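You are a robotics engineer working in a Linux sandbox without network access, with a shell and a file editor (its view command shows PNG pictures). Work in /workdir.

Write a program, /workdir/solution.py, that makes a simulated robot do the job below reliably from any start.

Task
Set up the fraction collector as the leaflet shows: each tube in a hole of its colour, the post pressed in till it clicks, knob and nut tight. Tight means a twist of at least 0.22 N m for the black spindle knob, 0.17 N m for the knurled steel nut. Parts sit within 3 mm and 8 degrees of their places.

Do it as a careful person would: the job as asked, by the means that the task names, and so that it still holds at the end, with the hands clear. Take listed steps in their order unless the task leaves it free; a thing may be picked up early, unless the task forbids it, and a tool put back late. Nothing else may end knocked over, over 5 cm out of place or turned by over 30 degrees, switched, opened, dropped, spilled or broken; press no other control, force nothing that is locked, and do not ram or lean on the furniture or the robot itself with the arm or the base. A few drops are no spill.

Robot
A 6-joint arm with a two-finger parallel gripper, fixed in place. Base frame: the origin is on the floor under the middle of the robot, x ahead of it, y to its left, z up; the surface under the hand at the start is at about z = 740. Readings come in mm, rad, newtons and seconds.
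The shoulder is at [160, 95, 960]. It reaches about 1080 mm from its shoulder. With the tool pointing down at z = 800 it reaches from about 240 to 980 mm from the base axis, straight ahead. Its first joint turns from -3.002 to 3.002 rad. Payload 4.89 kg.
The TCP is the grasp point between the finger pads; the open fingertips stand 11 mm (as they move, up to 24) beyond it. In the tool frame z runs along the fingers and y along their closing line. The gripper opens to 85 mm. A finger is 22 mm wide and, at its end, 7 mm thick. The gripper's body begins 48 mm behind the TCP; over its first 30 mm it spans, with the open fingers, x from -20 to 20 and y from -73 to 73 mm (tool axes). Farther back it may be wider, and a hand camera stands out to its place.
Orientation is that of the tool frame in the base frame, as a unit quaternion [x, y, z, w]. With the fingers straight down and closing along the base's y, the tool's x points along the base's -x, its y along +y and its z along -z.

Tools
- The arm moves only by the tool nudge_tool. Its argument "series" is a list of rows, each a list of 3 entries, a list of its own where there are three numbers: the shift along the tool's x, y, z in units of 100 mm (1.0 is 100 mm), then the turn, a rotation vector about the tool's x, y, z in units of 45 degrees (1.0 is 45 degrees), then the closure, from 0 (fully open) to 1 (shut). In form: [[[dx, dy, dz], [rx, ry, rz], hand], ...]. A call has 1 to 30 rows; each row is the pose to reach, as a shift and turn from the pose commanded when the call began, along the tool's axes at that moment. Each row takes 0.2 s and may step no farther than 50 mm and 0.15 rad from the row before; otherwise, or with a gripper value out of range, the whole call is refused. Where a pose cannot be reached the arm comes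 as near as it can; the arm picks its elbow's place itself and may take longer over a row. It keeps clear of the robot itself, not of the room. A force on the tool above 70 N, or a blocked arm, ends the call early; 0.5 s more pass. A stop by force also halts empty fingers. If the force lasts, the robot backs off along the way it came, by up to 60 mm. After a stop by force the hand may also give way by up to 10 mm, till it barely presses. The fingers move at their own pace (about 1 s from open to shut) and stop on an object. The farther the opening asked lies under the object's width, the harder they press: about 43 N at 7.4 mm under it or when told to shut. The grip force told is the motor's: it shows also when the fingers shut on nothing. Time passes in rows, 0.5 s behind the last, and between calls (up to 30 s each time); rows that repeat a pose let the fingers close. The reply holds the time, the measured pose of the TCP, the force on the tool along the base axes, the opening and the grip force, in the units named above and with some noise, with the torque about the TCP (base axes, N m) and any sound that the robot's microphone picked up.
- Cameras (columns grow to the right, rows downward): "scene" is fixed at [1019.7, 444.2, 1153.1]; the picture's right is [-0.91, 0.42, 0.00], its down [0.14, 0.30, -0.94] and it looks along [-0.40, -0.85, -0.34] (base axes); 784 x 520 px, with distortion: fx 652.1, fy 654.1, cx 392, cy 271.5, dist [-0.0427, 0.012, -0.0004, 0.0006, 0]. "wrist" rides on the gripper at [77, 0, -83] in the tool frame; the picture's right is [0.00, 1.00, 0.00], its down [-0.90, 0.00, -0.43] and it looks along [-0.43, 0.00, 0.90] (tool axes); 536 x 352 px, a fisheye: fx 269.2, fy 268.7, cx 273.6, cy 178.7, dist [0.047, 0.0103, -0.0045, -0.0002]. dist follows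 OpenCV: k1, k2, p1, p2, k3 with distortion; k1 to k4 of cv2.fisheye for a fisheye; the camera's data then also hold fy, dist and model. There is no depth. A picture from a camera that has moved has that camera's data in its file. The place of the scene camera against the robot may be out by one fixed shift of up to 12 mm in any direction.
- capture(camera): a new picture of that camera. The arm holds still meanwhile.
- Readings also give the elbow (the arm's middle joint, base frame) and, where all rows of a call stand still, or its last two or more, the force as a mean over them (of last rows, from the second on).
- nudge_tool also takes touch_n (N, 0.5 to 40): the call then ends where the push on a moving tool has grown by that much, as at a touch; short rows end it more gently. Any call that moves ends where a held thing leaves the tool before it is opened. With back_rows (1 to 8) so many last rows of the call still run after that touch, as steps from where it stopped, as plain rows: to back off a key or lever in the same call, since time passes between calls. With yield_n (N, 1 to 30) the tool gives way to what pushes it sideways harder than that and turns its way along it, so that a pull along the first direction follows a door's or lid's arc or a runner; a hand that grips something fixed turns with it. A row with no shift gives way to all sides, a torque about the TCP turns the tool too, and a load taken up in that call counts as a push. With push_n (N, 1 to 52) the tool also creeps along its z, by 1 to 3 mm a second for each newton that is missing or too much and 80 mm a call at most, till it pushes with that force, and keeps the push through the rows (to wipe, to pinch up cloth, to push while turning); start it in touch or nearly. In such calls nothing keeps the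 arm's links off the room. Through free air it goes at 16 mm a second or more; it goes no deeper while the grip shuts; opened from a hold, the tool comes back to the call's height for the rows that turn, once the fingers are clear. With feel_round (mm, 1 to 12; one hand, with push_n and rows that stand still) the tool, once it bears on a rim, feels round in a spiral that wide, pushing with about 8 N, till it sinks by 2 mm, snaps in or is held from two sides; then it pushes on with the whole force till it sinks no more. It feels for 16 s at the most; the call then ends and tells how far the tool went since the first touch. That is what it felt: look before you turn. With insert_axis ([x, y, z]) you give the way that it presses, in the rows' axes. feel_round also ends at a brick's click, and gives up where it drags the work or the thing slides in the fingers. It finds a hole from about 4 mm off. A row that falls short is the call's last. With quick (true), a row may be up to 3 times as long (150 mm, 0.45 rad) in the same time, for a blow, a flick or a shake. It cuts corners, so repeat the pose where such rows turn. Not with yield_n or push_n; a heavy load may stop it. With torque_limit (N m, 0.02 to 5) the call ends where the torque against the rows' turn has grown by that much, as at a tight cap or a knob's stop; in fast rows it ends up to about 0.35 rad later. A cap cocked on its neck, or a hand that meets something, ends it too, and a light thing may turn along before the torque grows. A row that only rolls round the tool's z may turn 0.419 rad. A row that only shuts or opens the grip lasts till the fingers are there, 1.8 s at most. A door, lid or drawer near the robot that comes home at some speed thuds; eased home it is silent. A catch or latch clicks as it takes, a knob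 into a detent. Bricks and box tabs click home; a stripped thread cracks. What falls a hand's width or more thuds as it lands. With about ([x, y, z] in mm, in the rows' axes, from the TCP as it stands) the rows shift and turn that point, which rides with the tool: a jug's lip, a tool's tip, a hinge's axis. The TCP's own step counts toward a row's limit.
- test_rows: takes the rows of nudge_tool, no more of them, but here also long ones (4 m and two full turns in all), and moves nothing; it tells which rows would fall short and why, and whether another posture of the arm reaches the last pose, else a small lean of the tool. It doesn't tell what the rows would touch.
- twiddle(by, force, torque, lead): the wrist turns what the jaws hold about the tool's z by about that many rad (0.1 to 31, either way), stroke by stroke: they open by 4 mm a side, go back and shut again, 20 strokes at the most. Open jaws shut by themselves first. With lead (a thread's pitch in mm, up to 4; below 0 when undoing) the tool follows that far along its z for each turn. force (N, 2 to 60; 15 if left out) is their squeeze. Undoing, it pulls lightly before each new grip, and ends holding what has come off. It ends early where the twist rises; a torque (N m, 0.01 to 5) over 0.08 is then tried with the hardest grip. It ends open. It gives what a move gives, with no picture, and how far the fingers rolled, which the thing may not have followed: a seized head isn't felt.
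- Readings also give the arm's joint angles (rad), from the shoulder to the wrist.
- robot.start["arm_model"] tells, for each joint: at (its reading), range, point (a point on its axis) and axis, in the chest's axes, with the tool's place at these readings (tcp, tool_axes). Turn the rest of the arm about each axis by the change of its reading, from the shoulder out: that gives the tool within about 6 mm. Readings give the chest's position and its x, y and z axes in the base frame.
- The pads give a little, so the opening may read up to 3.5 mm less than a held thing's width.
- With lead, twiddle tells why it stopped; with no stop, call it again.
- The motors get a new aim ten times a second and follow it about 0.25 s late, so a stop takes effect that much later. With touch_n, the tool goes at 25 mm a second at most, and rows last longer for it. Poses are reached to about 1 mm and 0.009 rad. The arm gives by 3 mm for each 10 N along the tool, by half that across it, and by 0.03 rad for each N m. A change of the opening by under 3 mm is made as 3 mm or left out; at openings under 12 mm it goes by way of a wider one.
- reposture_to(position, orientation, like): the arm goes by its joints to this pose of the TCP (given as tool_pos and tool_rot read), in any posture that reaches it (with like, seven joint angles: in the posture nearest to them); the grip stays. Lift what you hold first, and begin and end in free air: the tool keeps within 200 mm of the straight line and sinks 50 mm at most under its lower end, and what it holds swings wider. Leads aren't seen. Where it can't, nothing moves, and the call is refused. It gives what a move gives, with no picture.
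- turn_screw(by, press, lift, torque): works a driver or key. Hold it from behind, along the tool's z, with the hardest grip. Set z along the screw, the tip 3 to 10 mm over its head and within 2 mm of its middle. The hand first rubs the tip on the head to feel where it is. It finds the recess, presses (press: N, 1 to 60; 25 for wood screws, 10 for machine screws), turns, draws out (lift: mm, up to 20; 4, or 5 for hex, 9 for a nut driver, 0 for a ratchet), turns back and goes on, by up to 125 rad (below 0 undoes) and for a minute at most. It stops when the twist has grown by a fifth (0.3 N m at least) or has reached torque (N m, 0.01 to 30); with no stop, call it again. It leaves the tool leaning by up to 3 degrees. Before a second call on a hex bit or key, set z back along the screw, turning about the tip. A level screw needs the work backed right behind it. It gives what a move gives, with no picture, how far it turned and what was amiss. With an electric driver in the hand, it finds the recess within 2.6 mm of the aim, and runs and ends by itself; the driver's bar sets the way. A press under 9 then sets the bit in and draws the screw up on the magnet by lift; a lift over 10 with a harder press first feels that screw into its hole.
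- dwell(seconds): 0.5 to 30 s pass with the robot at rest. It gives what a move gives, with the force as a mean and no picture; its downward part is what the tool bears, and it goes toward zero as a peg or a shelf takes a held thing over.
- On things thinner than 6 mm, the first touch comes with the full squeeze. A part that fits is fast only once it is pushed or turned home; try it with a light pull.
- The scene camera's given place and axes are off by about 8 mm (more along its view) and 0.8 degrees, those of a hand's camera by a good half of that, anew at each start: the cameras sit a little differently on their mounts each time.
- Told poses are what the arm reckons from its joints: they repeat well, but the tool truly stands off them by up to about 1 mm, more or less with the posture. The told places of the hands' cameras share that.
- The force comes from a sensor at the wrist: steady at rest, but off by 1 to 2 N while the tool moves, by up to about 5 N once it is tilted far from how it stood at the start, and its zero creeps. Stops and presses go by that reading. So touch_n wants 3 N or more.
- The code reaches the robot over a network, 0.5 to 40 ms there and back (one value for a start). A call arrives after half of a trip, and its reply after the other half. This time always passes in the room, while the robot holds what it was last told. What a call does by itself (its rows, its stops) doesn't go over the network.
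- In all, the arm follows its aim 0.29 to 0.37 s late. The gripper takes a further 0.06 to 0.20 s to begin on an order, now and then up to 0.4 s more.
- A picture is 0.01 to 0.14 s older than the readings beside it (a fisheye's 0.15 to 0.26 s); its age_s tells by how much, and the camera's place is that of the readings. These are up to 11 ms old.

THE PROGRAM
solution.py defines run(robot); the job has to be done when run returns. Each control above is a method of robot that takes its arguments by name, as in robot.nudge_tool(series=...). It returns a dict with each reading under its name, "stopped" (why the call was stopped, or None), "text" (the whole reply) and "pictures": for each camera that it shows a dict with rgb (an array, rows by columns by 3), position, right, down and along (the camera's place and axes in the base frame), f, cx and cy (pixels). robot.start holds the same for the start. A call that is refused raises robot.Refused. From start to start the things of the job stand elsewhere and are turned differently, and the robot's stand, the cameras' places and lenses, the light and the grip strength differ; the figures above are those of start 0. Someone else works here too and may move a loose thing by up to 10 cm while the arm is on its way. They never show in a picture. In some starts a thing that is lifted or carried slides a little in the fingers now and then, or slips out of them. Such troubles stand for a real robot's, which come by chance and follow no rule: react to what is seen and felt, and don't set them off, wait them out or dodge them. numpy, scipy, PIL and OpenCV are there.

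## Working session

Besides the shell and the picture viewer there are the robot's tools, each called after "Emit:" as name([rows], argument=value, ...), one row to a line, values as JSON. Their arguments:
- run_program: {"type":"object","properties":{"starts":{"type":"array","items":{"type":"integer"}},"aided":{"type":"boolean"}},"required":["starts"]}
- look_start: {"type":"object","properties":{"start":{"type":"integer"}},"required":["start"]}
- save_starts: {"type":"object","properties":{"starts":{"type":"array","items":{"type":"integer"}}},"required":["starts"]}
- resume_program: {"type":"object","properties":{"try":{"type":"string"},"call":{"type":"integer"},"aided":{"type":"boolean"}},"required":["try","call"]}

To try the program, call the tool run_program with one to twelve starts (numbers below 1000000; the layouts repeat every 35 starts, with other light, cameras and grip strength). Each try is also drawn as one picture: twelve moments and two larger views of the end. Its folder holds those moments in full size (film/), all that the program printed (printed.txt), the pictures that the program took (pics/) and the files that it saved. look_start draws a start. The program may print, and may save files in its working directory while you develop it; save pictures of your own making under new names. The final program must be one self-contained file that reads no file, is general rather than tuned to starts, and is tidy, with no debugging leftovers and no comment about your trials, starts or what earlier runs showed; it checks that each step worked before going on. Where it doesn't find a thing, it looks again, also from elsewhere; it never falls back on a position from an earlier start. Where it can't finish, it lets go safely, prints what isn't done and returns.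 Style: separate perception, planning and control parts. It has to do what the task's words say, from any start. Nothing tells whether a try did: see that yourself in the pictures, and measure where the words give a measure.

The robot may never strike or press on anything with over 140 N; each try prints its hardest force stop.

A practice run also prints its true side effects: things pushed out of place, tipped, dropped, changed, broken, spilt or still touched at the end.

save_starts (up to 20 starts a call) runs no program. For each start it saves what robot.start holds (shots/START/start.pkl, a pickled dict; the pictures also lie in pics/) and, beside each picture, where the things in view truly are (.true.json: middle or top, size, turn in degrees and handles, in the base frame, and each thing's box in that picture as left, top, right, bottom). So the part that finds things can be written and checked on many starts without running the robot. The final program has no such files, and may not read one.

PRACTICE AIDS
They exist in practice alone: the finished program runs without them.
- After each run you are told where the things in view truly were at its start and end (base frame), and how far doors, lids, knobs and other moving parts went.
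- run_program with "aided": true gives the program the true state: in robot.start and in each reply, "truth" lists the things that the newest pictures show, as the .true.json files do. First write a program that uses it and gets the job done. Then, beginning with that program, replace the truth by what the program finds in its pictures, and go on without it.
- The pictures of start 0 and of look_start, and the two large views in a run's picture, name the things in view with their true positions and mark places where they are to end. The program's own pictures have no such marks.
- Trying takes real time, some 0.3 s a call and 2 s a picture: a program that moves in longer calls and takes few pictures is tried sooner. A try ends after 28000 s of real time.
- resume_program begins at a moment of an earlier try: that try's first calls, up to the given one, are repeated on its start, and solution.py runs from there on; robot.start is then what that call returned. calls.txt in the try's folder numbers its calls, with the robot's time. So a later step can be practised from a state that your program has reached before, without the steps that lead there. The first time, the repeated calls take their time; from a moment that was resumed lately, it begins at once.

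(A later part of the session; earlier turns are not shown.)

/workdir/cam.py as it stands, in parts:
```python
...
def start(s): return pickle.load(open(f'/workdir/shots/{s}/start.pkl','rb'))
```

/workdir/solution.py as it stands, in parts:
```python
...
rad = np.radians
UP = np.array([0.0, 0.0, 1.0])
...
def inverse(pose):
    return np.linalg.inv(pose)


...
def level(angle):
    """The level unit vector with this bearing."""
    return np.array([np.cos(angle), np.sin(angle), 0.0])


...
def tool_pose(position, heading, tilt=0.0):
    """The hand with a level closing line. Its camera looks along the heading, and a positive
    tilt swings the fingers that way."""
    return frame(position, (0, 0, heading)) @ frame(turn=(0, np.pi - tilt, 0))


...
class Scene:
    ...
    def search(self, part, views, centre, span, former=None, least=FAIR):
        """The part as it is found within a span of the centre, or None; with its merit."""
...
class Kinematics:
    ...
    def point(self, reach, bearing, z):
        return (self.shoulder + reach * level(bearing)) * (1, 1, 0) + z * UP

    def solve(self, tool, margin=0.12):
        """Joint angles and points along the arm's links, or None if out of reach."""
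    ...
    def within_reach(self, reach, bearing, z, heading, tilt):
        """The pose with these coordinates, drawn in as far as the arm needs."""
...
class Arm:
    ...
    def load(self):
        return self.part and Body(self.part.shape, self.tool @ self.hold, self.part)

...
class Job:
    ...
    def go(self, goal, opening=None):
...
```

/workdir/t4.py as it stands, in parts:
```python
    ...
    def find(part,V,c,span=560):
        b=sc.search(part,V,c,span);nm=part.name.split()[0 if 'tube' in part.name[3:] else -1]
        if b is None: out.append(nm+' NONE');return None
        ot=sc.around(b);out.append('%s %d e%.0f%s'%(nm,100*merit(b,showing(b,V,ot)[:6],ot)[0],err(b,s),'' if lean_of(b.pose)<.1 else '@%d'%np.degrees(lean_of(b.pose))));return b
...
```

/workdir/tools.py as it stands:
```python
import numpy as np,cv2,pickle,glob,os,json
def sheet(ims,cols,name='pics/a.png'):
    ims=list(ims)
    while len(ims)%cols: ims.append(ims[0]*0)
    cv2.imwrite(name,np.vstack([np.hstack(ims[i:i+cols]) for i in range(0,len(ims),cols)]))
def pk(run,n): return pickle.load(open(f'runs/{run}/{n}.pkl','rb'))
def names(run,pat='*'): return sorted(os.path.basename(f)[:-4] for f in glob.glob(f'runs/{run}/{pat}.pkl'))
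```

```bash
cd /workdir && cat src/5_planning.py src/6_control.py
```

```text
# ======================================================================================
# Planning
# ======================================================================================

class Kinematics:
    """The arm's joints for a pose of the tool, with the elbow up."""

    UPPER_ARM, FOREARM, OFFSET, WRIST, TOOL = 425.0, 392.0, 134.0, 100.0, 242.0

    def __init__(self, start):
        model = start["arm_model"]
        self.shoulder = np.array(start["chest position"]) + model["point"][0]
        self.limits = np.delete(np.array(model["range"], float), 2, axis=0)

    def polar(self, point):
        x, y = point[:2] - self.shoulder[:2]
        return np.hypot(x, y), np.arctan2(y, x)

    def point(self, reach, bearing, z):
        return (self.shoulder + reach * level(bearing)) * (1, 1, 0) + z * UP

    def solve(self, tool, margin=0.12):
        """Joint angles and points along the arm's links, or None if out of reach."""
        along = tool[:3, 2]
        wrist = tool[:3, 3] - self.TOOL * along
        reach, bearing = self.polar(wrist)
        if reach < 2 * self.OFFSET:
            return None
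        pan = bearing - np.arcsin(self.OFFSET / reach)
        out, side = level(pan), level(pan + np.pi / 2)
        link = unit(np.cross(along, side))
        corner = wrist - self.WRIST * link
        end = corner - self.OFFSET * side
        x, z = (end - self.shoulder) @ out, end[2] - self.shoulder[2]
        a, b = self.UPPER_ARM, self.FOREARM
        cosine = (x * x + z * z - a * a - b * b) / (2 * a * b)
        if abs(cosine) > np.cos(0.3):
            return None
        bend = np.arccos(cosine)
        lift = np.arctan2(x, z) - np.arctan2(b * np.sin(bend), a + b * np.cos(bend))
        pitch = lift + bend + np.arctan2(link[2], link @ out)
        roll = np.arctan2(np.cross(link, -tool[:3, 0]) @ along, link @ -tool[:3, 0])
        joints = np.array([pan, lift, bend, pitch, np.arccos(along @ side), roll])
        if np.any(joints < self.limits[:, 0] + margin) or np.any(joints > self.limits[:, 1] - margin):
            return None
        elbow = self.shoulder + a * (np.sin(lift) * out + np.cos(lift) * UP)
        links = np.vstack([np.linspace(wrist, corner, 3), np.linspace(corner, end, 4)[1:],
                           np.linspace(end, elbow, 8)[1:]])
        return joints, links

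    def coordinates(self, tool):
        """Reach, bearing, height, heading and tilt. The heading follows the last joint."""
        solution = self.solve(tool, margin=-0.1)
        reach, bearing = self.polar(tool[:3, 3])
        guess = solution[0][0] - solution[0][5] if solution else bearing
        return np.array([reach, bearing, tool[2, 3], guess + wrap(heading_of(tool) - guess), tilt_of(tool)])

    def within_reach(self, reach, bearing, z, heading, tilt):
        """The pose with these coordinates, drawn in as far as the arm needs."""
        for shorter in np.arange(0, 300, 8):
            tool = tool_pose(self.point(reach - shorter, bearing, z), heading, tilt)
            if self.solve(tool, margin=0.0):
                return tool
        return tool_pose(self.point(reach, bearing, z), heading, tilt)


class Obstacles:
    """The table and points on all that the arm must keep off."""

    AMPLE = 40.0

    def __init__(self, points, table, kinematics):
        self.tree, self.table, self.kinematics = cKDTree(points), table, kinematics

    def gap(self, body, table=True):
        near = self.tree.data[self.tree.query_ball_point(body.middle, body.radius + 20)]
        gap = body.distance(near).min() if len(near) else self.AMPLE
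        return min(gap, self.AMPLE, body.skin[:, 2].min() - self.table + 2.5 if table else np.inf)

    def slack(self, tool, opening, load=None):
        """The room that the hand, the arm and the load have at this pose."""
        solution = self.kinematics.solve(tool)
        if solution is None:
            return -np.inf
        fingers, housing = hand_bodies(tool, opening)
        slack = min(self.gap(fingers), self.gap(housing) - 8, self.tree.query(solution[1])[0].min() - 70)
        return min(slack, self.gap(load)) if load else slack


# A goal is a pose for a part, and how far above that pose the part may first touch something.
Goal = namedtuple("Goal", "pose entry")
# A grasp ends either at the goal or, with a lean, at rest on the table.
Grasp = namedtuple("Grasp", "tool opening lean slack")


def upright_tilt(hold):
    """The hand's tilt at which a part that is held like this stands upright."""
    return np.arctan2(-hold[0, 2], -hold[2, 2])


def posed_over(goal, hold, heading, tilt):
    """The hand's pose at which the held part's origin is at the goal's."""
    tool = tool_pose((0, 0, 0), heading, tilt)
    return shifted(tool, goal[:3, 3] - (tool @ hold)[:3, 3])


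class Planner:
    TILTS = rad((0, 12, -12, 20, 28, -24, 36, -34, 43, -48, -55))
    LEAST_TILT, MOST_TILT = rad(-56), rad(44)
    TRANSIT = 150.0
    ENOUGH = 4.0

    def __init__(self, kinematics, scene):
        self.kinematics, self.scene = kinematics, scene
        self.fixtures = np.array([[1e4, 0, 0]])

    def obstacles(self, without=None):
        points = [body.skin for body in self.scene.bodies if body is not without]
        return Obstacles(np.vstack(points + [self.fixtures]), self.scene.table, self.kinematics)

    def headings(self, point, step=15):
        """Headings all round, beginning with those that point away from the robot."""
        turns = sorted(np.arange(-180 + step, 181, step), key=abs)
        return self.kinematics.polar(point)[1] + rad(turns)

    def route(self, start, goal, opening, hold=None, load=None):
        """Poses that lead up, across and down to the goal, as low as is safe."""
        kinematics, obstacles = self.kinematics, self.obstacles()
        first, last = kinematics.coordinates(start), kinematics.coordinates(goal)
        lowest = max(first[2], last[2])
        if np.linalg.norm(start[:2, 3] - goal[:2, 3]) > 90:
            hanging = start[2, 3] - load.skin[:, 2].min() if load else 0
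            lowest = max(lowest, self.scene.table + self.TRANSIT + max(hanging, 30))
        routes = []
        for height in lowest + np.array([0, 30, 60, 100, 150, 200]):
            corners = [first, np.r_[first[:2], height, first[3:]], np.r_[last[:2], height, last[3:]], last]
            poses = []
            for a, b in zip(corners, corners[1:]):
                count = int(np.max(np.abs(b - a) * (1, max(a[0], b[0]), 1, 300, 300)) / 36 + 0.98)
                poses += [kinematics.within_reach(*c) for c in np.linspace(a, b, count + 1)[1:]]
            worst = np.inf
            for pose in poses[:-1]:
                aside = min(np.linalg.norm(pose[:2, 3] - end[:2, 3])
                            + 100 * abs(wrap(heading_of(pose) - heading_of(end))) for end in (start, goal))
                if aside > 3:
                    room = obstacles.slack(pose, opening, load and load.at(pose @ hold))
                    worst = min(worst, room - min(20, aside / 3))
            routes.append((worst, poses[:-1] + [goal]))
            if worst >= 0:
                break
        return best_of(routes)[1]

    def viewpoint(self, body, view, near, opening, earlier=(), hold=None, load=None, distance=185):
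        """A pose close to another that shows the body from a side that the earlier eyes lack."""
        obstacles, others = self.obstacles(), self.scene.around(body)
        camera = carry(inverse(view.tool), view.eye)
        sides = [unit(body.spot - eye) for eye in earlier]
        aims = [unit(np.array(aim)) for aim in ((-0.42, 0, 1), (-0.2, 0, 1), (0.05, 0, 1), (-0.1, 0.8, 1), (-0.1, -0.8, 1))]
        options = []
        for heading in self.headings(body.spot, 20):
            for tilt in rad((0, 18, 34, -16)):
                axes = tool_pose((0, 0, 0), heading, tilt)
                for rank, aim in enumerate(aims):
                    ray = carry(axes, aim)
                    apart = min([np.arccos(np.clip(ray @ side, -1, 1)) for side in sides] + [rad(42)])
                    slant = abs(np.arccos(-ray[2]) - rad(33))
                    for farther in (0, 45, 110):
                        tool = shifted(axes, body.spot - (distance + farther) * ray - carry(axes, camera))
                        cost = (0.35 * abs(wrap(heading - heading_of(near))) + 0.5 * abs(tilt - tilt_of(near))
                                + 0.06 * rank + farther / 150 - 3 * apart + 0.8 * slant)
                        options.append((cost, tool))
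        clear = []
        for _, tool in sorted(options, key=lambda item: item[0]):
            if self.kinematics.solve(tool, margin=0.25) is None:
                continue
            carried = load and load.at(tool @ hold)
            share = view.imagined_from(tool, opening, carried).share_shown(body, others)
            if share > 0.25 and obstacles.slack(tool, opening, carried) > 18:
                clear.append((share, tool))
                if share > 0.75 or len(clear) > 25:
                    break
        return best_of(clear)[1]

    def placing(self, part, hold, goal, obstacles, opening):
        """The hand's pose that brings the held part to its goal, and the slack there."""
        tilt = upright_tilt(hold)
        if part.period:
            first = yaw_of(goal.pose) - yaw_of(tool_pose((0, 0, 0), 0, tilt) @ hold)
            headings = first + rad(np.arange(0, 360, part.period))
        else:
            headings = self.headings(goal.pose[:3, 3])
        options = []
        for heading in headings:
            tool = posed_over(goal.pose, hold, heading, tilt)
            slack = min(obstacles.slack(shifted(tool, z * UP), opening) for z in (0, goal.entry + 35))
            away = abs(wrap(heading - self.kinematics.polar(tool[:3, 3])[1]))
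            options.append((min(slack, 7) - 0.4 * away, tool, slack))
        return max(options, key=lambda item: item[0])[1:]

    def grips(self, body):
        """Ways to put the hand round a body, each with a cost."""
        part, grip = body.part, carry(body.pose, body.part.grip)
        if not is_level(body.pose):
            headings = np.arctan2(body.pose[1, 2], body.pose[0, 2]) + np.array([0, np.pi])
        elif part.period:
            headings = yaw_of(body.pose) + rad(np.arange(0, 360, min(part.period, 180)))
        else:
            headings = self.headings(grip)
        if part is DISC:
            headings = self.headings(grip)
        bearing = self.kinematics.polar(grip)[1]
        for tilt in self.TILTS:
            for heading in headings:
                axes = tool_pose((0, 0, 0), heading, tilt)
                for rank, depth in enumerate(part.depths):
                    tool = shifted(axes, grip - (fingertip(part.width) - depth) * axes[:3, 2])
                    yield 4 * abs(tilt) + 0.4 * abs(wrap(heading - bearing)) + 0.8 * rank, tool

    def endings(self, part, hold, far):
        """What a grasp can end in: None for the goal, or a lean at rest on the table; with a cost."""
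        tilt = upright_tilt(hold)
        if abs(tilt) < (rad(1.5) if part in (KNOB, NUT) else rad(46)):
            yield 4 * abs(tilt), None
        if self.LEAST_TILT <= tilt <= self.MOST_TILT and (far or abs(tilt) > rad(5)):
            yield 8 + 3 * abs(tilt - rad(12)), 0.0
        for lean in rad([lean for lean, _ in part.rare_rests if 60 < lean < 100][:1]):
            for way in (-1, 1):
                resting_tilt = wrap(tilt - way * lean)
                if abs(tilt) > rad(115) and self.LEAST_TILT <= resting_tilt <= self.MOST_TILT:
                    yield 20 + 3 * abs(resting_tilt - rad(12)), way * lean

    def grasp(self, body, goal, hand):
        """The best way to take the body on its way to the goal, staying with the hand's turn if that will do."""
        part, obstacles, own = body.part, self.obstacles(without=body), body.skin
        far = self.kinematics.polar(body.origin)[0] > 780
        there = np.linalg.norm((hand[:3, 3] - body.spot)[:2]) < 60
        options = [(cost + extra - 1.5 * (there and angle_between(tool, hand) < rad(6)), tool, lean)
                   for cost, tool in self.grips(body)
                   if all(self.kinematics.solve(shifted(tool, z * UP)) for z in (0, 55))
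                   for extra, lean in self.endings(part, inverse(tool) @ body.pose, far)]
        at_goal, rated = {}, []
        for cost, tool, lean in sorted(options, key=lambda item: item[0]):
            if rated and best_of(rated)[0] > -cost:
                break
            hold = inverse(tool) @ body.pose
            for extra, opening in ((0, part.width + 13), (1, part.width + 8)):
                slack = min(obstacles.slack(shifted(tool, z * UP), opening) for z in (0, 25, 55))
                slack = min(slack, 3 * hand_bodies(tool, opening)[0].distance(own).min() + 1)
                if lean is None and slack > -5:
                    key = tuple(np.round(10 * hold[:3] if part.period else 10 * hold[:3, 2:]).ravel())
                    if key not in at_goal:
                        at_goal[key] = self.placing(part, hold, goal, obstacles, part.width + 7)[1]
                    slack = min(slack, at_goal[key] + 2)
                lack = max(0, 8 - slack) * 0.4 + max(0, self.ENOUGH - slack) * 4
                rated.append((-cost - extra - lack, Grasp(tool, opening, lean, slack)))
        grasp = best_of(rated)[1]
        if grasp is None or grasp.slack < -4:
            raise Trouble(f"there is no room to take the {part.name}")
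        return grasp

    def setting_down(self, load, hold, lean):
        """The hand's pose that rests the load on a free part of the table at this lean."""
        obstacles, tilt = self.obstacles(), wrap(upright_tilt(hold) - lean)
        for room in (75, 55, 40):
            places = self.scene.map.free_places(self.scene.bodies, room + max(0, load.radius - 40))
            reach = np.linalg.norm(places[:, :2] - self.kinematics.shoulder[:2], axis=1)
            cost = np.linalg.norm(places - load.middle, axis=1) + 5 * np.maximum(np.abs(reach - 580) - 130, 0)
            for place in places[np.argsort(cost)][:1500:40]:
                for heading in self.headings(place, 30):
                    axes = tool_pose((0, 0, 0), heading, tilt)
                    body = load.at(axes @ hold)
                    foot = np.r_[body.middle[:2], body.skin[:, 2].min()]
                    tool = shifted(axes, place + self.scene.table * UP - foot)
                    if min(obstacles.slack(shifted(tool, z * UP), load.part.width + 12) for z in (0, 60)) > 3:
                        return tool
        raise Trouble(f"there is no room to set the {load.part.name} down")


# ======================================================================================
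# Control
# ======================================================================================

class Arm:
    """Moves the hand, and knows what it holds."""

    STEP, TURN, WIDEST = 45.0, 0.14, 85.0
    GIVE = np.array([0.14, 0.14, 0.3])

    def __init__(self, robot):
        self.robot, self.reading = robot, robot.start
        self.opening = self.WIDEST
        self.part, self.hold, self.first_hold = None, None, None
        self.free_force = np.zeros(3)

    @property
    def tool(self):
        return frame(self.reading["tool_pos"], Rotation.from_quat(self.reading["tool_rot"]).as_rotvec())

    @property
    def load(self):
        return self.part and Body(self.part.shape, self.tool @ self.hold, self.part)

    @property
    def force(self):
        return np.array(self.reading.get("mean force", self.reading["ft_force"]), float)

    @property
    def push(self):
        """The force on the hand, beyond that when it last hung free."""
        return self.force - self.free_force

    def send(self, moves, **options):
        """Runs one call. Each move is a pose relative to the hand's present one."""
        closure = float(np.clip(1 - self.opening / self.WIDEST, 0, 1))
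        rows = [[(move[:3, 3] / 100).tolist(),
                 (Rotation.from_matrix(move[:3, :3]).as_rotvec() / rad(45)).tolist(), closure] for move in moves]
        self.reading = self.robot.nudge_tool(series=rows, **options)
        return not self.reading["stopped"]

    def nudge(self, shift):
        """A short step along the base's axes, and a rest in which the force is read."""
        self.send([frame(shift @ self.tool[:3, :3])] * 3)

    def follow(self, poses, step=STEP, **options):
        """Goes through the poses. Tells whether it got to the end without a stop."""
        while poses:
            path, last = [], self.tool
            for pose in poses:
                move = inverse(last) @ pose
                shift, turn = move[:3, 3], Rotation.from_matrix(move[:3, :3]).as_rotvec()
                count = int(max(np.linalg.norm(shift) / step, np.linalg.norm(turn) / self.TURN) + 0.999) or 1
                path += [last @ frame(shift * k / count, turn * k / count) for k in range(1, count + 1)]
                last = pose
            moves, poses = [inverse(self.tool) @ pose for pose in path[:28]], path[28:]
            if not self.send(moves + moves[-1:] * 2, **options):
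                return False
        return True

    def line_up(self, pose):
        """Goes to a pose nearby as exactly as it can, and notes the force in free air there."""
        for _ in range(2):
            self.follow([pose], step=15)
            if np.linalg.norm((self.tool - pose)[:2, 3]) < 0.7 and angle_between(self.tool, pose) < 0.01:
                break
        self.free_force = self.force

    def rise(self, height, **options):
        return self.follow([shifted(self.tool, height * UP)], step=15, **options)

    def lift(self, height):
        """Rises with a load. If the load is held back, goes down again and tells so."""
        start = self.tool
        if self.rise(height, touch_n=14) or not self.holds(self.part):
            return True
        self.follow([start], step=4)
        return False

    def touch_down(self, z, force, step=4):
        """Goes down to this height or until something pushes back. Tells whether something did."""
        return not self.follow([shifted(self.tool, (z - self.tool[2, 3]) * UP)], step, touch_n=force)

    def ease(self):
        """Gives way until nothing pushes on the hand."""
        if self.reading["stopped"]:
            self.nudge(0 * UP)
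        for _ in range(4):
            if np.linalg.norm(self.push) > 3:
                self.nudge(np.clip(self.push * self.GIVE, -8, 8))

    def set_opening(self, opening):
        self.opening = float(np.clip(opening, 0, self.WIDEST))
        self.nudge(0 * UP)

    def holds(self, part):
        return part.width - 4.5 < self.reading["grip_width"] < part.width + 3 and self.reading["grip_force"] > 4

    def note_grip(self, body):
        """Notes how the body sits in the fingers, which have drawn it to their middle."""
        hold = inverse(self.tool) @ body.pose
        self.part = body.part
        self.hold = self.first_hold = shifted(hold, (0, -carry(hold, body.part.grip)[1], 0))

    def release(self, margin=7):
        part, self.part = self.part, None
        self.set_opening(part.width + margin)

    def press(self, force):
        """Presses down step by step, giving way sideways, up to a force. Tells whether it clicked."""
        for _ in range(25):
            self.nudge(np.clip(self.push * self.GIVE, -1, 1) * (1, 1, 0) - 2 * UP)
            if "snap" in self.reading["text"] or "click" in self.reading["text"]:
                return True
            if self.push[2] > force:
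                break
        return False

    def feel_in(self, force=9, radius=3):
        """Feels for the opening that the load rests on the rim of."""
        self.send([np.eye(4)] * 5, push_n=force, feel_round=radius, insert_axis=(-self.tool[2, :3]).tolist())

    def screw(self, lead, torque, lowest):
        """Turns what is between the jaws until the twist rises, going down with it."""
        z = self.tool[2, 3]
        for _ in range(5):
            self.reading = self.robot.twiddle(by=25, force=25, torque=torque, lead=lead)
            self.opening = self.reading["grip_width"]
            if self.reading["stopped"] or "stopped:" in self.reading["text"]:
                break
            z = max(z - lead * self.reading["fingers rolled"] / (2 * np.pi), lowest)
            self.rise(z - self.tool[2, 3])

    def twist(self, torque):
        """Twists what the jaws hold up to a torque. Tells whether it bore that much."""
        rest = self.reading["wrist_torque"][2]
        for _ in range(15):
            self.send([frame(turn=(0, 0, 0.008))] * 3)
            if self.reading["wrist_torque"][2] - rest > torque:
                return True
        return False
```

```bash
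cd /workdir && cat runs/020_start61/log.txt | cut -c1-500; cat runs/020_start61/printed.txt | tail -20; ls runs/020_start61 runs/020_start61/*/ | head -50
```

```text
  .1 t3  n12 347.5,319.5,331.0 h48 t-0.0 F[ 0.5 -0.2  0. ] Tz0.01 w85.3/0
 view 1 347.5,319.5,331.0 h48 t-0.0
  .3 t5  n8 214.1,402.1,329.4 h69 t-0.0 F[ 0.2 -0.2  0.1] Tz0.02 w85.3/0
 view 2 214.1,402.1,329.4 h69 t-0.0
  .5 t7  n7 59.5,429.7,330.5 h90 t-0.1 F[-0.3 -0.1  0.1] Tz0.01 w85.3/0
 view 3 59.5,429.7,330.5 h90 t-0.1
  .7 t9  n7 -51.8,414.9,330.6 h105 t0.0 F[ 0.2 -0.2  0. ] Tz0.01 w85.3/0 out of reach, approached as far as the arm can: row 4 (row 4: the arm would meet the robot's body; short by 13.0 mm and 0.035 rad)
  .8 t10  n4 -53.7,414.5,330.5 h106 t-0.0 F[ 0.3 -0.1  0. ] Tz0.01 w85.3/0 out of reach, approached as far as the arm can: row 1 (row 1: the arm would meet the robot's body; short by 20.0 mm and 0.052 rad)
  .9 t10  n4 -56.2,413.1,330.5 h106 t-0.0 F[ 0.5 -0.2  0. ] Tz0.01 w85.3/0 out of reach, approached as far as the arm can: row 1 (row 1: the arm would meet the robot's body; short by 19.0 mm and 0.035 rad)
!! TROUBLE the arm did not get where it should
  .10 t12  n3 -56.1,413.0,329.5 h106 t0.3 F[ 0.5 -0.   0.2] Tz0.00 w85.3/0
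Stopped: the arm did not get where it should.
Not done: turntable, tube disc, knob, yellow tube, blue tube, blue tube, red tube, red tube, green tube, green tube, green tube, post, drip arm, nut, drop counter, drip cup
runs/020_start61:
calls.txt
film
film.png
log.txt
pics
printed.txt
solution.py
v001.pkl
v002.pkl
v003.pkl

runs/020_start61/film/:
00_0s.png
01_0s.png
02_5s.png
03_5s.png
04_5s.png
05_5s.png
06_10s.png
07_10s.png
08_10s.png
09_10s.png
10_12s.png
11_12s.png

runs/020_start61/pics/:
000_scene.json
000_scene.png
000_wrist.json
000_wrist.png
002_wrist.json
002_wrist.png
005_wrist.json
005_wrist.png
007_wrist.json
007_wrist.png
```

View /workdir/runs/020_start61/film.png

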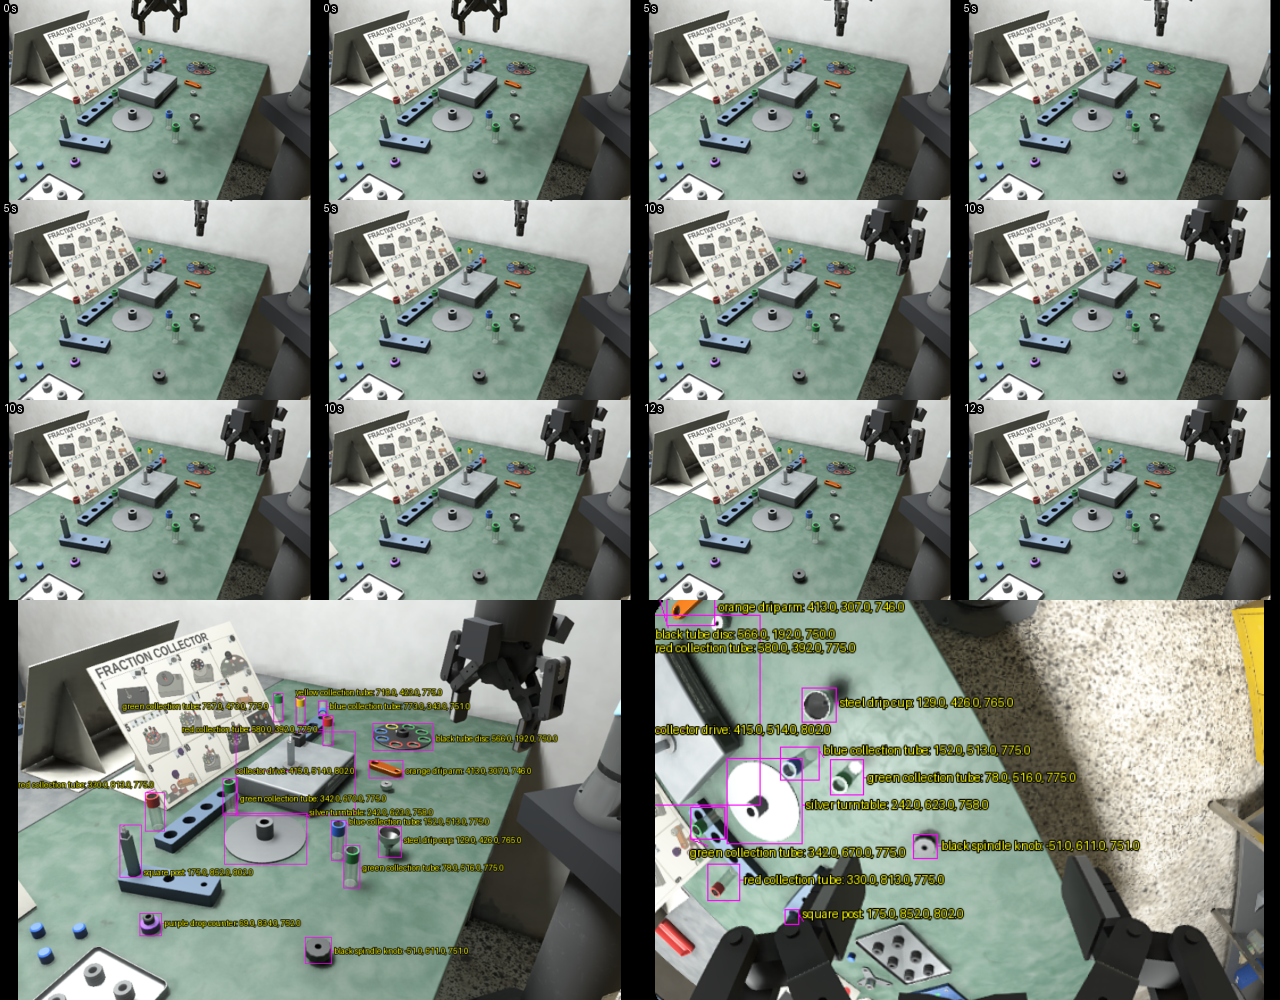

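```bash
cd /workdir; cat dv.py; cat ed.py; cat src/dev_hook.py
```

```text
import glob,time,sys,pickle,os,re
_src=''.join(open(f).read() for f in sorted(glob.glob('/workdir/src/[0-9]*.py')))
open('/tmp/sol_dev.py','w').write(_src);sys.path.insert(0,'/tmp')
from sol_dev import *
from tools import *
from lay import truth
np.set_printoptions(precision=3,suppress=True,linewidth=200)
def mkview(p,cam):
    T=p.get('tool')
    if T is None:
        A=np.array([p['right'],p['down'],p['along']]);R=A.T@np.array([[0,1,0],[-0.9024,0,-0.431],[-0.431,0,0.9024]])
        T=frame(p['position']-R@[77.5,0,-83],Rotation.from_matrix(R).as_rotvec())
    return View(p,T,p.get('w',85),cam)
def crop(v,bodies,others=(),size=300,half=None,at=None,dots=True):
    uv=v.project(bodies[0].skin if at is None else np.array([at]));c=(uv.min(0)+uv.max(0))/2;h=half or (uv.max(0)-uv.min(0)).max()/2*1.15+6;s=size/2/h
    M=np.array([[-s,0,size/2+s*c[0]],[0,-s,size/2+s*c[1]]])
    im=cv2.warpAffine(v.picture['rgb'][:,:,::-1],M,(size,size),flags=cv2.INTER_CUBIC)
    for b in bodies if dots else []:
        P,_=v.outline(b,[o for o in list(others)+list(bodies) if o is not b])
        for q in v.project(P)@M[:,:2].T+M[:,2]: cv2.circle(im,(int(q[0]*8),int(q[1]*8)),7,(255,0,255) if len(b.shape.paint) and b.shape.paint.max() in(RED,ORANGE) else (0,0,255),-1,cv2.LINE_AA,3)
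    return im
PAL=np.array([(128,128,128),(200,230,200),(0,0,255),(0,128,255),(0,255,255),(0,160,0),(255,0,0),(255,0,170),(200,150,110),(0,0,0)],np.uint8)
PARTS={p.name:p for p in [DRIVE,SPINDLE,POST_SOCKET,LEAFLET,DISC,*LOOSE_PARTS]}
def rundir(r): return sorted(glob.glob(f'/workdir/runs/{r}*'))[0]
def lv(run,n,sc=None):
    d=pickle.load(open(f'{rundir(run)}/v{n:03d}.pkl','rb'));p=d['picture'];p['rgb']=cv2.imdecode(p['rgb'],1)
    if sc is None:
        sc=Scene();sc.camera.mount=d['mount'];sc.camera.cast=d['cast'];sc.table=d['table']
        for nm,pose,m in d['bodies']:
            b=Body(PARTS[nm].shape,pose,PARTS[nm]);sc.bodies.append(b)
            if m: sc.mounted.append(b)
    v=View(p,d['tool'],d['w'],sc.camera);v.n=n
    v.held=Body(PARTS[d['part']].shape,d['tool']@d['hold'],PARTS[d['part']]) if d['part'] else None
    return v,sc
def full(v,bodies=(),s=1):
    im=cv2.resize(v.picture['rgb'][::-1,::-1,::-1],None,fx=s,fy=s,interpolation=cv2.INTER_CUBIC)
    for b in bodies:
        P,_=v.outline(b,[o for o in bodies if o is not b])
        for q in (v.size-.5-v.project(P))*s-.5: cv2.circle(im,(int(q[0]*8),int(q[1]*8)),5,(0,255,255) if b.part and RED in b.part.colours else (0,0,255),-1,cv2.LINE_AA,3)
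    return im
def planner_at(run,n):
    v,sc=lv(run,n);s=int(rundir(run).split('start')[1])%35
    V=[lv(run,k,sc)[0] for k in range(1,11)];sc.map=TableMap(sc.the(DRIVE).middle,V,sc.table)
    for b in lv(run,11)[1].bodies+sc.bodies: sc.map.explain(b)
    pl=Planner(Kinematics(pickle.load(open(f'/workdir/shots/{s}/start.pkl','rb'))),sc);pl.fixtures=sc.map.obstacles(sc.the(LEAFLET));return v,sc,pl
def sub(f,a,b):
    s=open(f).read();assert s.count(a)==1,(f,a,s.count(a));open(f,'w').write(s.replace(a,b))
def between(f,a,z,b):
    s=open(f).read();i=s.index(a);j=s.index(z,i);open(f,'w').write(s[:i]+b+s[j:])
G,P,V,S,PL,C,J,H=['src/'+x+'.py' for x in '1_geometry 2_parts 3_vision 4_scene 5_planning 6_control 7_job dev_hook'.split()]


# ---- development only
import time, pickle, traceback
_log=open('log.txt','w');_n=[0]
np.set_printoptions(precision=1,suppress=True,linewidth=220)
def L(*a): print(*a,file=_log,flush=True)
def _ps(P): return '%.1f,%.1f,%.1f'%(P[0,3],P[1,3],P[2,3]-740)
def _tl(T): return _ps(T)+' h%.0f t%.1f'%(np.degrees(heading_of(T)),np.degrees(tilt_of(T)))
def _b(b): return 'None' if b is None else '%s(%s y%.1f%s)'%(b.part.name,_ps(b.pose),np.degrees(yaw_of(b.pose)),'' if lean_of(b.pose)<.02 else ' l%.0f'%np.degrees(lean_of(b.pose)))
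_STD=('mean force','t','tool_pos','tool_rot','ft_force','wrist_torque','grip_width','grip_force','joint angles','elbow',"joints allow a turn about the tool's z of",'chest position','chest axes')
def _extra(r): return [x for x in r['text'].split('\n') if x.split(':')[0] not in _STD and x.strip()]
_PARTS={p.name:p for p in [DRIVE,SPINDLE,POST_SOCKET,LEAFLET,DISC,*LOOSE_PARTS]}
def _wrap(cls,name,after=None,before=None):
    f=getattr(cls,name)
    def g(self,*a,**k):
        if before: before(self,*a,**k)
        t=time.process_time();r=f(self,*a,**k)
        if after: after(self,r,time.process_time()-t,*a,**k)
        return r
    setattr(cls,name,g)
class _Rob:
    def __init__(s,r): s.r=r;s.start=r.start;s.Refused=r.Refused;s.n=0
    def __getattr__(s,name):
        def f(**k):
            s.n+=1;r=getattr(s.r,name)(**k)
            if name!='capture':
                T=frame(r['tool_pos'],Rotation.from_quat(r['tool_rot']).as_rotvec());o={a:b for a,b in k.items() if a not in('series','insert_axis')}
                L('  .%d t%.0f %s n%d %s F%s Tz%.2f w%.1f/%.0f'%(s.n,r['t'],o or '',len(k.get('series',[])),_tl(T),np.array(r.get('mean force',r['ft_force'])),r['wrist_torque'][2],r['grip_width'],r['grip_force']),*_extra(r))
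            return r
        return f
def _look(self,v,dt,*a,**k):
    _n[0]+=1;v.n=_n[0];p=dict(v.picture);ok,j=cv2.imencode('.png',p['rgb']);p['rgb']=j
    pickle.dump(dict(picture=p,tool=v.tool,w=self.arm.reading['grip_width'],mount=self.scene.camera.mount,cast=self.scene.camera.cast,table=self.scene.table,
        bodies=[(b.part.name,b.pose,b in self.scene.mounted) for b in self.scene.bodies],part=self.arm.part and self.arm.part.name,hold=self.arm.hold,hold0=_h[0]),open('v%03d.pkl'%_n[0],'wb'))
    L(' view',_n[0],_tl(v.tool))
_h=[None]
_wrap(Job,'look',_look,before=lambda s,*a,**k:_h.__setitem__(0,s.arm.first_hold))
_wrap(Job,'carry_out',before=lambda s,st:L('== STEP',st.part.name,'call',s.robot.n))
_wrap(Job,'survey',lambda s,r,dt:L('survey %.0fs table %.1f mount'%(dt,s.scene.table),s.scene.camera.mount*[1,1,1,1e3,1e3,1e3],*map(_b,s.scene.bodies)))
_wrap(Scene,'search',lambda s,r,dt,p,v,*a,**k:L(' search',p.name,_b(r[1]),'%.2f'%r[0] if r[1] else '','%.0fs'%dt))
_wrap(Scene,'confirm',lambda s,r,dt,b,v,*a,**k:L(' confirm',[getattr(x,'n',0) for x in v],'%.2f'%r[0],_b(r[1]),'d',r[1].origin-b.origin))
_wrap(Scene,'held',lambda s,r,dt,b,v:L(' held %.2f'%r[0],'d',(r[1].origin-b.origin)@v.tool[:3,:3],'a%.1f'%np.degrees(angle_between(r[1].pose,b.pose))))
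_wrap(Planner,'grasp',lambda s,r,dt,b,g,h:L(' grasp',_b(b),_tl(r.tool),'o%.0f'%r.opening,r.lean,'slack %.1f %.1fs'%(r.slack,dt)))
_wrap(Job,'insert',lambda s,r,dt,st,g,seat:L(' inserted',r,'err',s.arm.load.middle-s.arm.load.at(g.pose).middle,'aside %.1f'%s.view.aside(s.arm.load.middle,s.arm.load.middle-s.arm.load.at(g.pose).middle)),before=lambda s,st,g,seat:L(' insert seat',_tl(seat)))
_wrap(Scene,'first_sight',lambda s,r,dt,*a:L(' first_sight',r,s.camera.mount*[1,1,1,1e3,1e3,1e3]))
_wrap(Job,'set_down',before=lambda s,l:L(' set_down',l))
_init=Trouble.__init__
def _tr(self,*a): L('!! TROUBLE',*a);_init(self,*a)
Trouble.__init__=_tr
def run(robot):
    try: Job(_Rob(robot)).run()
    except Exception: L(traceback.format_exc());print('CRASH',traceback.format_exc()[-100:])
```

```bash
cd /workdir && cp solution.py old/solution_020.py && cp -r src old/src_020 && cat src/[0-9]*.py > solution.py && cat >> solution.py <<'EOF'


def run(robot):
    job=Job(robot);k=job.kinematics;arm=job.arm
    f=open('probe.txt','w')
    print(k.shoulder,k.limits.tolist(),robot.start['joint angles'],file=f)
    job.go(k.within_reach(500,rad(80),1070,rad(80),0))
    def test(poses):
        moves=[inverse(arm.tool)@p for p in poses]
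        rows=[[(m[:3,3]/100).tolist(),(Rotation.from_matrix(m[:3,:3]).as_rotvec()/rad(45)).tolist(),0] for m in moves]
        try: return robot.test_rows(series=rows)['text']
        except Exception as e: return 'EXC '+str(e)
    for z in (1070,920,800):
      for reach in (330,430,520,620,750):
        for tilt in (0,):
            bs=list(range(85,140,5))
            poses=[tool_pose(k.point(reach,rad(b),z),rad(b),rad(tilt)) for b in bs]
            print('z',z,'reach',reach,'tilt',tilt,[None if k.solve(p) is None else np.round(k.solve(p)[0][:2],2).tolist() for p in poses[::5]],file=f)
            print(test(poses)[:700],file=f)
    job.go(k.within_reach(500,rad(20),1070,rad(20),0))
    job.go(k.within_reach(500,rad(-70),1070,rad(-70),0))
    for z in (1070,800):
      for reach in (330,430,620):
            bs=list(range(-75,-140,-5))
            poses=[tool_pose(k.point(reach,rad(b),z),rad(b),0) for b in bs]
            print('z',z,'reach',reach,[None if k.solve(p) is None else np.round(k.solve(p)[0][:2],2).tolist() for p in poses[::5]],file=f)
            print(test(poses)[:500],file=f)
EOF
python - <<'EOF'
import pickle,numpy as np
for s in (0,26,7,18):
    d=pickle.load(open(f'/workdir/shots/{s}/start.pkl','rb'));print(s,d['chest position'],d['arm_model']['point'][0],d['tool_pos'])
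print(d['arm_model'])
EOF
```

```text
0 [0.1, -0.0, 960.1] [60.0, 0.0, 0.0] [441.3, -208.8, 1053.2]
26 [-0.2, -0.0, 960.1] [60.0, 0.0, 0.0] [407.3, 193.2, 1073.0]
7 [0.1, 0.2, 959.9] [60.0, 0.0, 0.0] [436.6, -227.9, 1049.5]
18 [-0.3, 0.0, 959.9] [60.0, 0.0, 0.0] [554.2, 83.5, 1072.0]
{'at': [-0.10297, -0.00681, 0.0, 1.75947, 1.75406, 1.57097, -0.10367], 'range': [[-2.96706, 2.96706], [-1.65806, 1.95477], [0.0, 0.0], [0.03491, 2.86234], [-1.15192, 4.76475], [-2.96706, 2.96706], [-3.05433, 3.05433]], 'point': [[60.0, 0.0, 0.0], [74.2, 137.3, 0.0], [74.2, 137.3, 0.0], [57.8, 7.3, 425.0], [441.3, -32.3, 354.1], [454.4, 94.0, 354.1], [554.0, 83.7, 254.2]], 'axis': [[0.0, 0.0, 1.0], [0.1027, 0.9947, 0.0], [0.0, 0.0, 0.0], [0.1027, 0.9947, 0.0], [-0.1027, -0.9947, 0.0], [-0.9947, 0.1027, -0.0015], [0.0014, -0.0003, -1.0]], 'slides': [False, False, False, False, False, False, False], 'tcp': [554.2, 83.6, 112.2], 'tool_axes': [[-1.0, -0.0007, -0.0014], [-0.0007, 1.0, -0.0003], [0.0014, -0.0003, -1.0]]}
```

Emit:
run_program(starts=[61])

```text
start 61: the program crashed; ended at 12 s after 19 calls; force stops 1, the hardest at 89 N; side effects: none; picture: runs/021_start61/film.png
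truly, at the start (base frame, mm): collector drive middle [415.0, 514.0, 802.0], turned -45.0 degrees; silver turntable middle [242.0, 623.0, 758.0], turned -44.0 degrees; black tube disc middle [566.0, 192.0, 750.0], turned 94.0 degrees; red collection tube middle [330.0, 813.0, 775.0], turned 61.0 degrees; red collection tube middle [580.0, 392.0, 775.0], turned -102.0 degrees; green collection tube middle [78.0, 516.0, 775.0], turned 70.0 degrees; green collection tube middle [757.0, 473.0, 775.0], turned 163.0 degrees; green collection tube middle [342.0, 670.0, 775.0], turned 50.0 degrees; yellow collection tube middle [718.0, 423.0, 775.0], turned -74.0 degrees; blue collection tube middle [152.0, 513.0, 775.0], turned -30.0 degrees; blue collection tube middle [773.0, 343.0, 751.0], turned -108.0 degrees; orange drip arm middle [413.0, 307.0, 746.0], turned -146.0 degrees; purple drop counter middle [69.0, 834.0, 752.0], turned -107.0 degrees; steel drip cup middle [129.0, 426.0, 765.0], turned 119.0 degrees; black spindle knob middle [-51.0, 611.0, 751.0], turned -11.0 degrees; square post middle [175.0, 852.0, 802.0], turned -30.0 degrees
truly, at the end (base frame, mm): collector drive middle [415.0, 514.0, 802.0], turned -45.0 degrees; silver turntable middle [242.0, 623.0, 758.0], turned -44.0 degrees; black tube disc middle [566.0, 192.0, 750.0], turned 94.0 degrees; red collection tube middle [330.0, 813.0, 775.0], turned 61.0 degrees; red collection tube middle [580.0, 392.0, 775.0], turned -102.0 degrees; green collection tube middle [78.0, 516.0, 775.0], turned 70.0 degrees; green collection tube middle [757.0, 473.0, 775.0], turned 163.0 degrees; green collection tube middle [342.0, 670.0, 775.0], turned 50.0 degrees; yellow collection tube middle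 [718.0, 423.0, 775.0], turned -74.0 degrees; blue collection tube middle [152.0, 513.0, 775.0], turned -30.0 degrees; blue collection tube middle [773.0, 343.0, 751.0], turned -108.0 degrees; orange drip arm middle [413.0, 307.0, 746.0], turned -146.0 degrees; purple drop counter middle [69.0, 834.0, 752.0], turned -107.0 degrees; steel drip cup middle [129.0, 426.0, 765.0], turned 119.0 degrees; black spindle knob middle [-51.0, 611.0, 751.0], turned -11.0 degrees; square post middle [175.0, 852.0, 802.0], turned -30.0 degrees
Traceback (most recent call last):
  File "solution.py", line 1866, in run
    job.go(k.within_reach(500,rad(-70),1070,rad(-70),0))
    ~~~~~~^^^^^^^^^^^^^^^^^^^^^^^^^^^^^^^^^^^^^^^^^^^^^^
  File "solution.py", line 1438, in go
    raise Trouble("the hand met something on its way")
<run_path>.Trouble: the hand met something on its way
```

```bash
cd /workdir && cut -c1-420 runs/021_start61/probe.txt; tail -4 runs/021_start61/calls.txt | cut -c1-300
```

```text
[ 60.   0. 960.] [[-2.96706, 2.96706], [-1.65806, 1.95477], [0.03491, 2.86234], [-1.15192, 4.76475], [-2.96706, 2.96706], [-3.05433, 3.05433]] [1.169, 0.127, 0.0, 1.555, 1.682, 1.571, 1.171]
z 1070 reach 330 tilt 0 [[1.07, -0.46], [1.5, -0.46], [1.94, -0.46]]
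would fall short: row 1, 2, 3, 4, 5, 6, 7, 8, 9, 10, 11 (row 1: the arm would meet the robot's body; short by 67.0 mm and 0.035 rad; another posture of the arm reaches the last pose)
z 1070 reach 430 tilt 0 [[1.17, -0.18], [1.6, -0.18], [2.04, -0.18]]
would fall short: row 6, 7, 8, 9, 10, 11 (row 6: the arm would meet the robot's body; short by 36.0 mm and 0.087 rad; another posture of the arm reaches the last pose)
z 1070 reach 520 tilt 0 [[1.22, 0.04], [1.66, 0.04], [2.1, 0.04]]
every row is in reach
z 1070 reach 620 tilt 0 [[1.27, 0.28], [1.7, 0.28], [2.14, 0.28]]
every row is in reach
z 1070 reach 750 tilt 0 [[1.3, 0.62], [1.74, 0.62], [2.18, 0.62]]
every row is in reach
z 920 reach 330 tilt 0 [[1.07, -0.32], [1.5, -0.32], [1.94, -0.32]]
would fall short: row 1, 2, 3, 4, 5, 6, 7, 8, 9, 10, 11 (row 1: the arm would meet the robot's body; short by 33.0 mm and 0.017 rad; no clear posture reaches the last pose from here; it does with the tool turned by [-0.524, 0.0, 0.0] rad about the base axes)
z 920 reach 430 tilt 0 [[1.17, -0.03], [1.6, -0.03], [2.04, -0.03]]
would fall short: row 10, 11 (row 10: the arm would meet the robot's body; short by 19.0 mm and 0.052 rad; no clear posture reaches the last pose from here; it does with the tool turned by [-0.192, -0.192, 0.0] rad about the base axes)
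z 920 reach 520 tilt 0 [[1.22, 0.18], [1.66, 0.18], [2.1, 0.18]]
every row is in reach
z 920 reach 620 tilt 0 [[1.27, 0.39], [1.7, 0.39], [2.14, 0.39]]
every row is in reach
z 920 reach 750 tilt 0 [[1.3, 0.68], [1.74, 0.68], [2.18, 0.68]]
would fall short: row 11 (row 11: the arm would meet the robot's body; short by 4.0 mm and 0.0 rad; no clear posture reaches the last pose from here; it does with the tool turned by [-0.262, 0.0, 0.0] rad about the base axes)
z 800 reach 330 tilt 0 [[1.07, 0.03], [1.5, 0.03], [1.94, 0.03]]
every row is in reach
z 800 reach 430 tilt 0 [[1.17, 0.24], [1.6, 0.24], [2.04, 0.24]]
every row is in reach
z 800 reach 520 tilt 0 [[1.22, 0.39], [1.66, 0.39], [2.1, 0.39]]
every row is in reach
z 800 reach 620 tilt 0 [[1.27, 0.57], [1.7, 0.57], [2.14, 0.57]]
every row is in reach
z 800 reach 750 tilt 0 [[1.3, 0.81], [1.74, 0.81], [2.18, 0.81]]
would fall short: row 11 (row 11: the arm would meet the robot's body; short by 10.0 mm and 0.017 rad; no clear posture reaches the last pose from here; it does with the tool turned by [-0.262, 0.0, 0.0] rad about the base axes)
16 3.9 s test_rows
17 8.0 s nudge_tool
18 10.4 s nudge_tool
19 12.0 s nudge_tool
```

View /workdir/runs/021_start61/film.png

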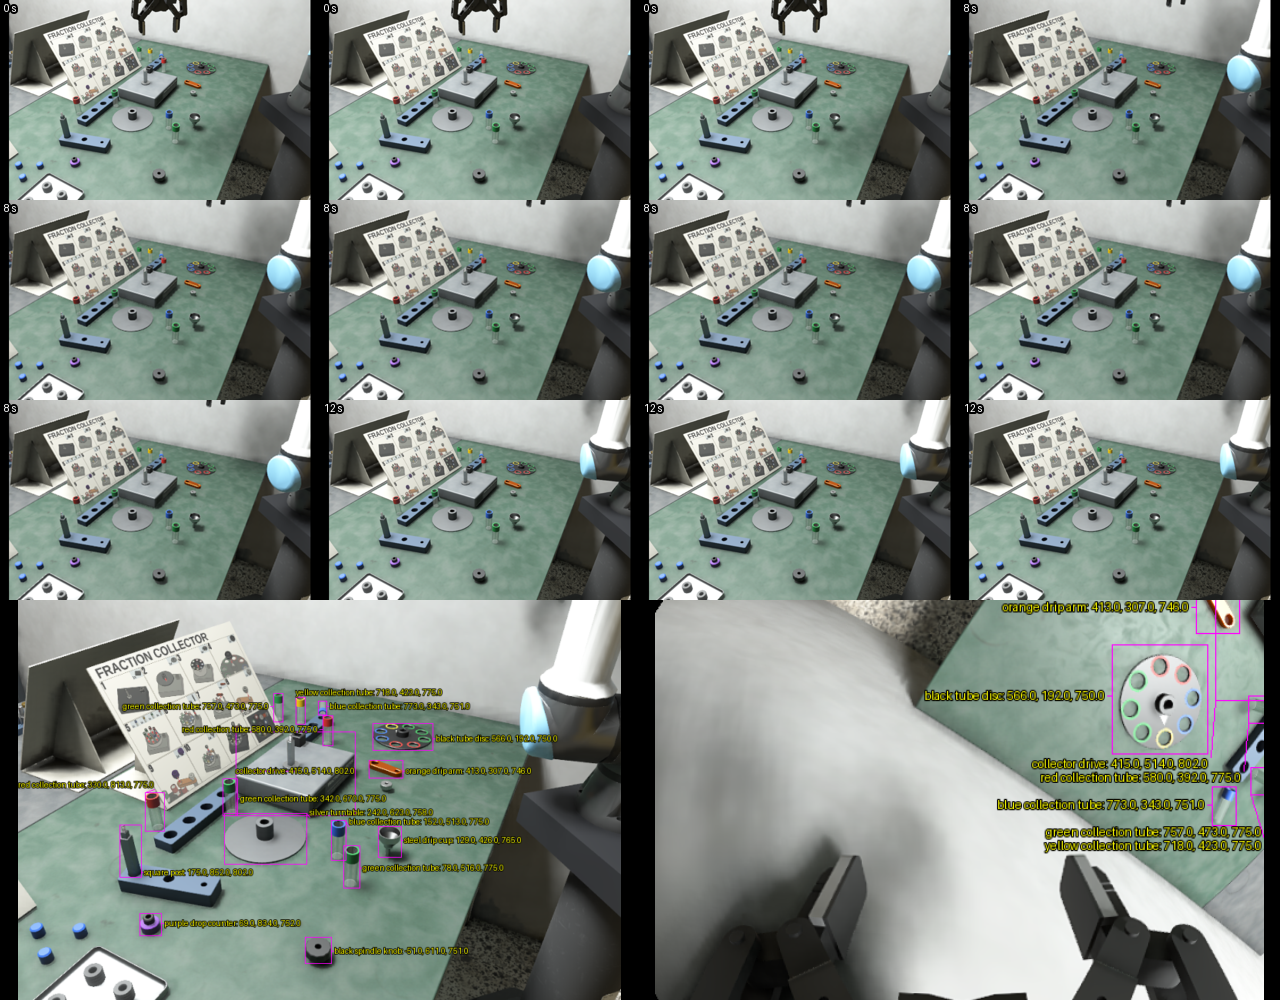

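```bash
cd /workdir && cat src/[0-9]*.py > solution.py && cat >> solution.py <<'EOF'


def run(robot):
    import re
    job=Job(robot);k=job.kinematics;arm=job.arm
    f=open('probe.txt','w')
    def test(poses):
        moves=[inverse(arm.tool)@p for p in poses]
        rows=[[(m[:3,3]/100).tolist(),(Rotation.from_matrix(m[:3,:3]).as_rotvec()/rad(45)).tolist(),0] for m in moves]
        try: return robot.test_rows(series=rows)['text']
        except Exception as e: return 'EXC '+str(e)
    def fk(pan,lift,fore):
        out,side=level(pan),level(pan+np.pi/2)
        p=k.shoulder+425*(np.sin(lift)*out+np.cos(lift)*UP)+392*(np.sin(fore)*out+np.cos(fore)*UP)+134*side+100*out-242*UP
        return tool_pose(p,pan,0)
    p0=robot.start['joint angles'][0]
    for fore in (1.7,2.1):
      for pan in np.arange(-1.6,2.45,0.1 if fore<2 else 0.3):
        lifts=np.arange(0.2,-0.75,-0.04)
        poses=[fk(p,0.2,fore) for p in np.linspace(p0,pan,6)[1:]]+[fk(pan,l,fore) for l in lifts]
        t=test(poses);m=re.search(r'row (\d+)',t)
        print(fore,'%.1f'%pan,'%.2f'%lifts[max(0,int(m[1])-6)] if m else None,m and m[1],t[t.find('('):][:70],file=f)
EOF
```

```text
(no output)
```

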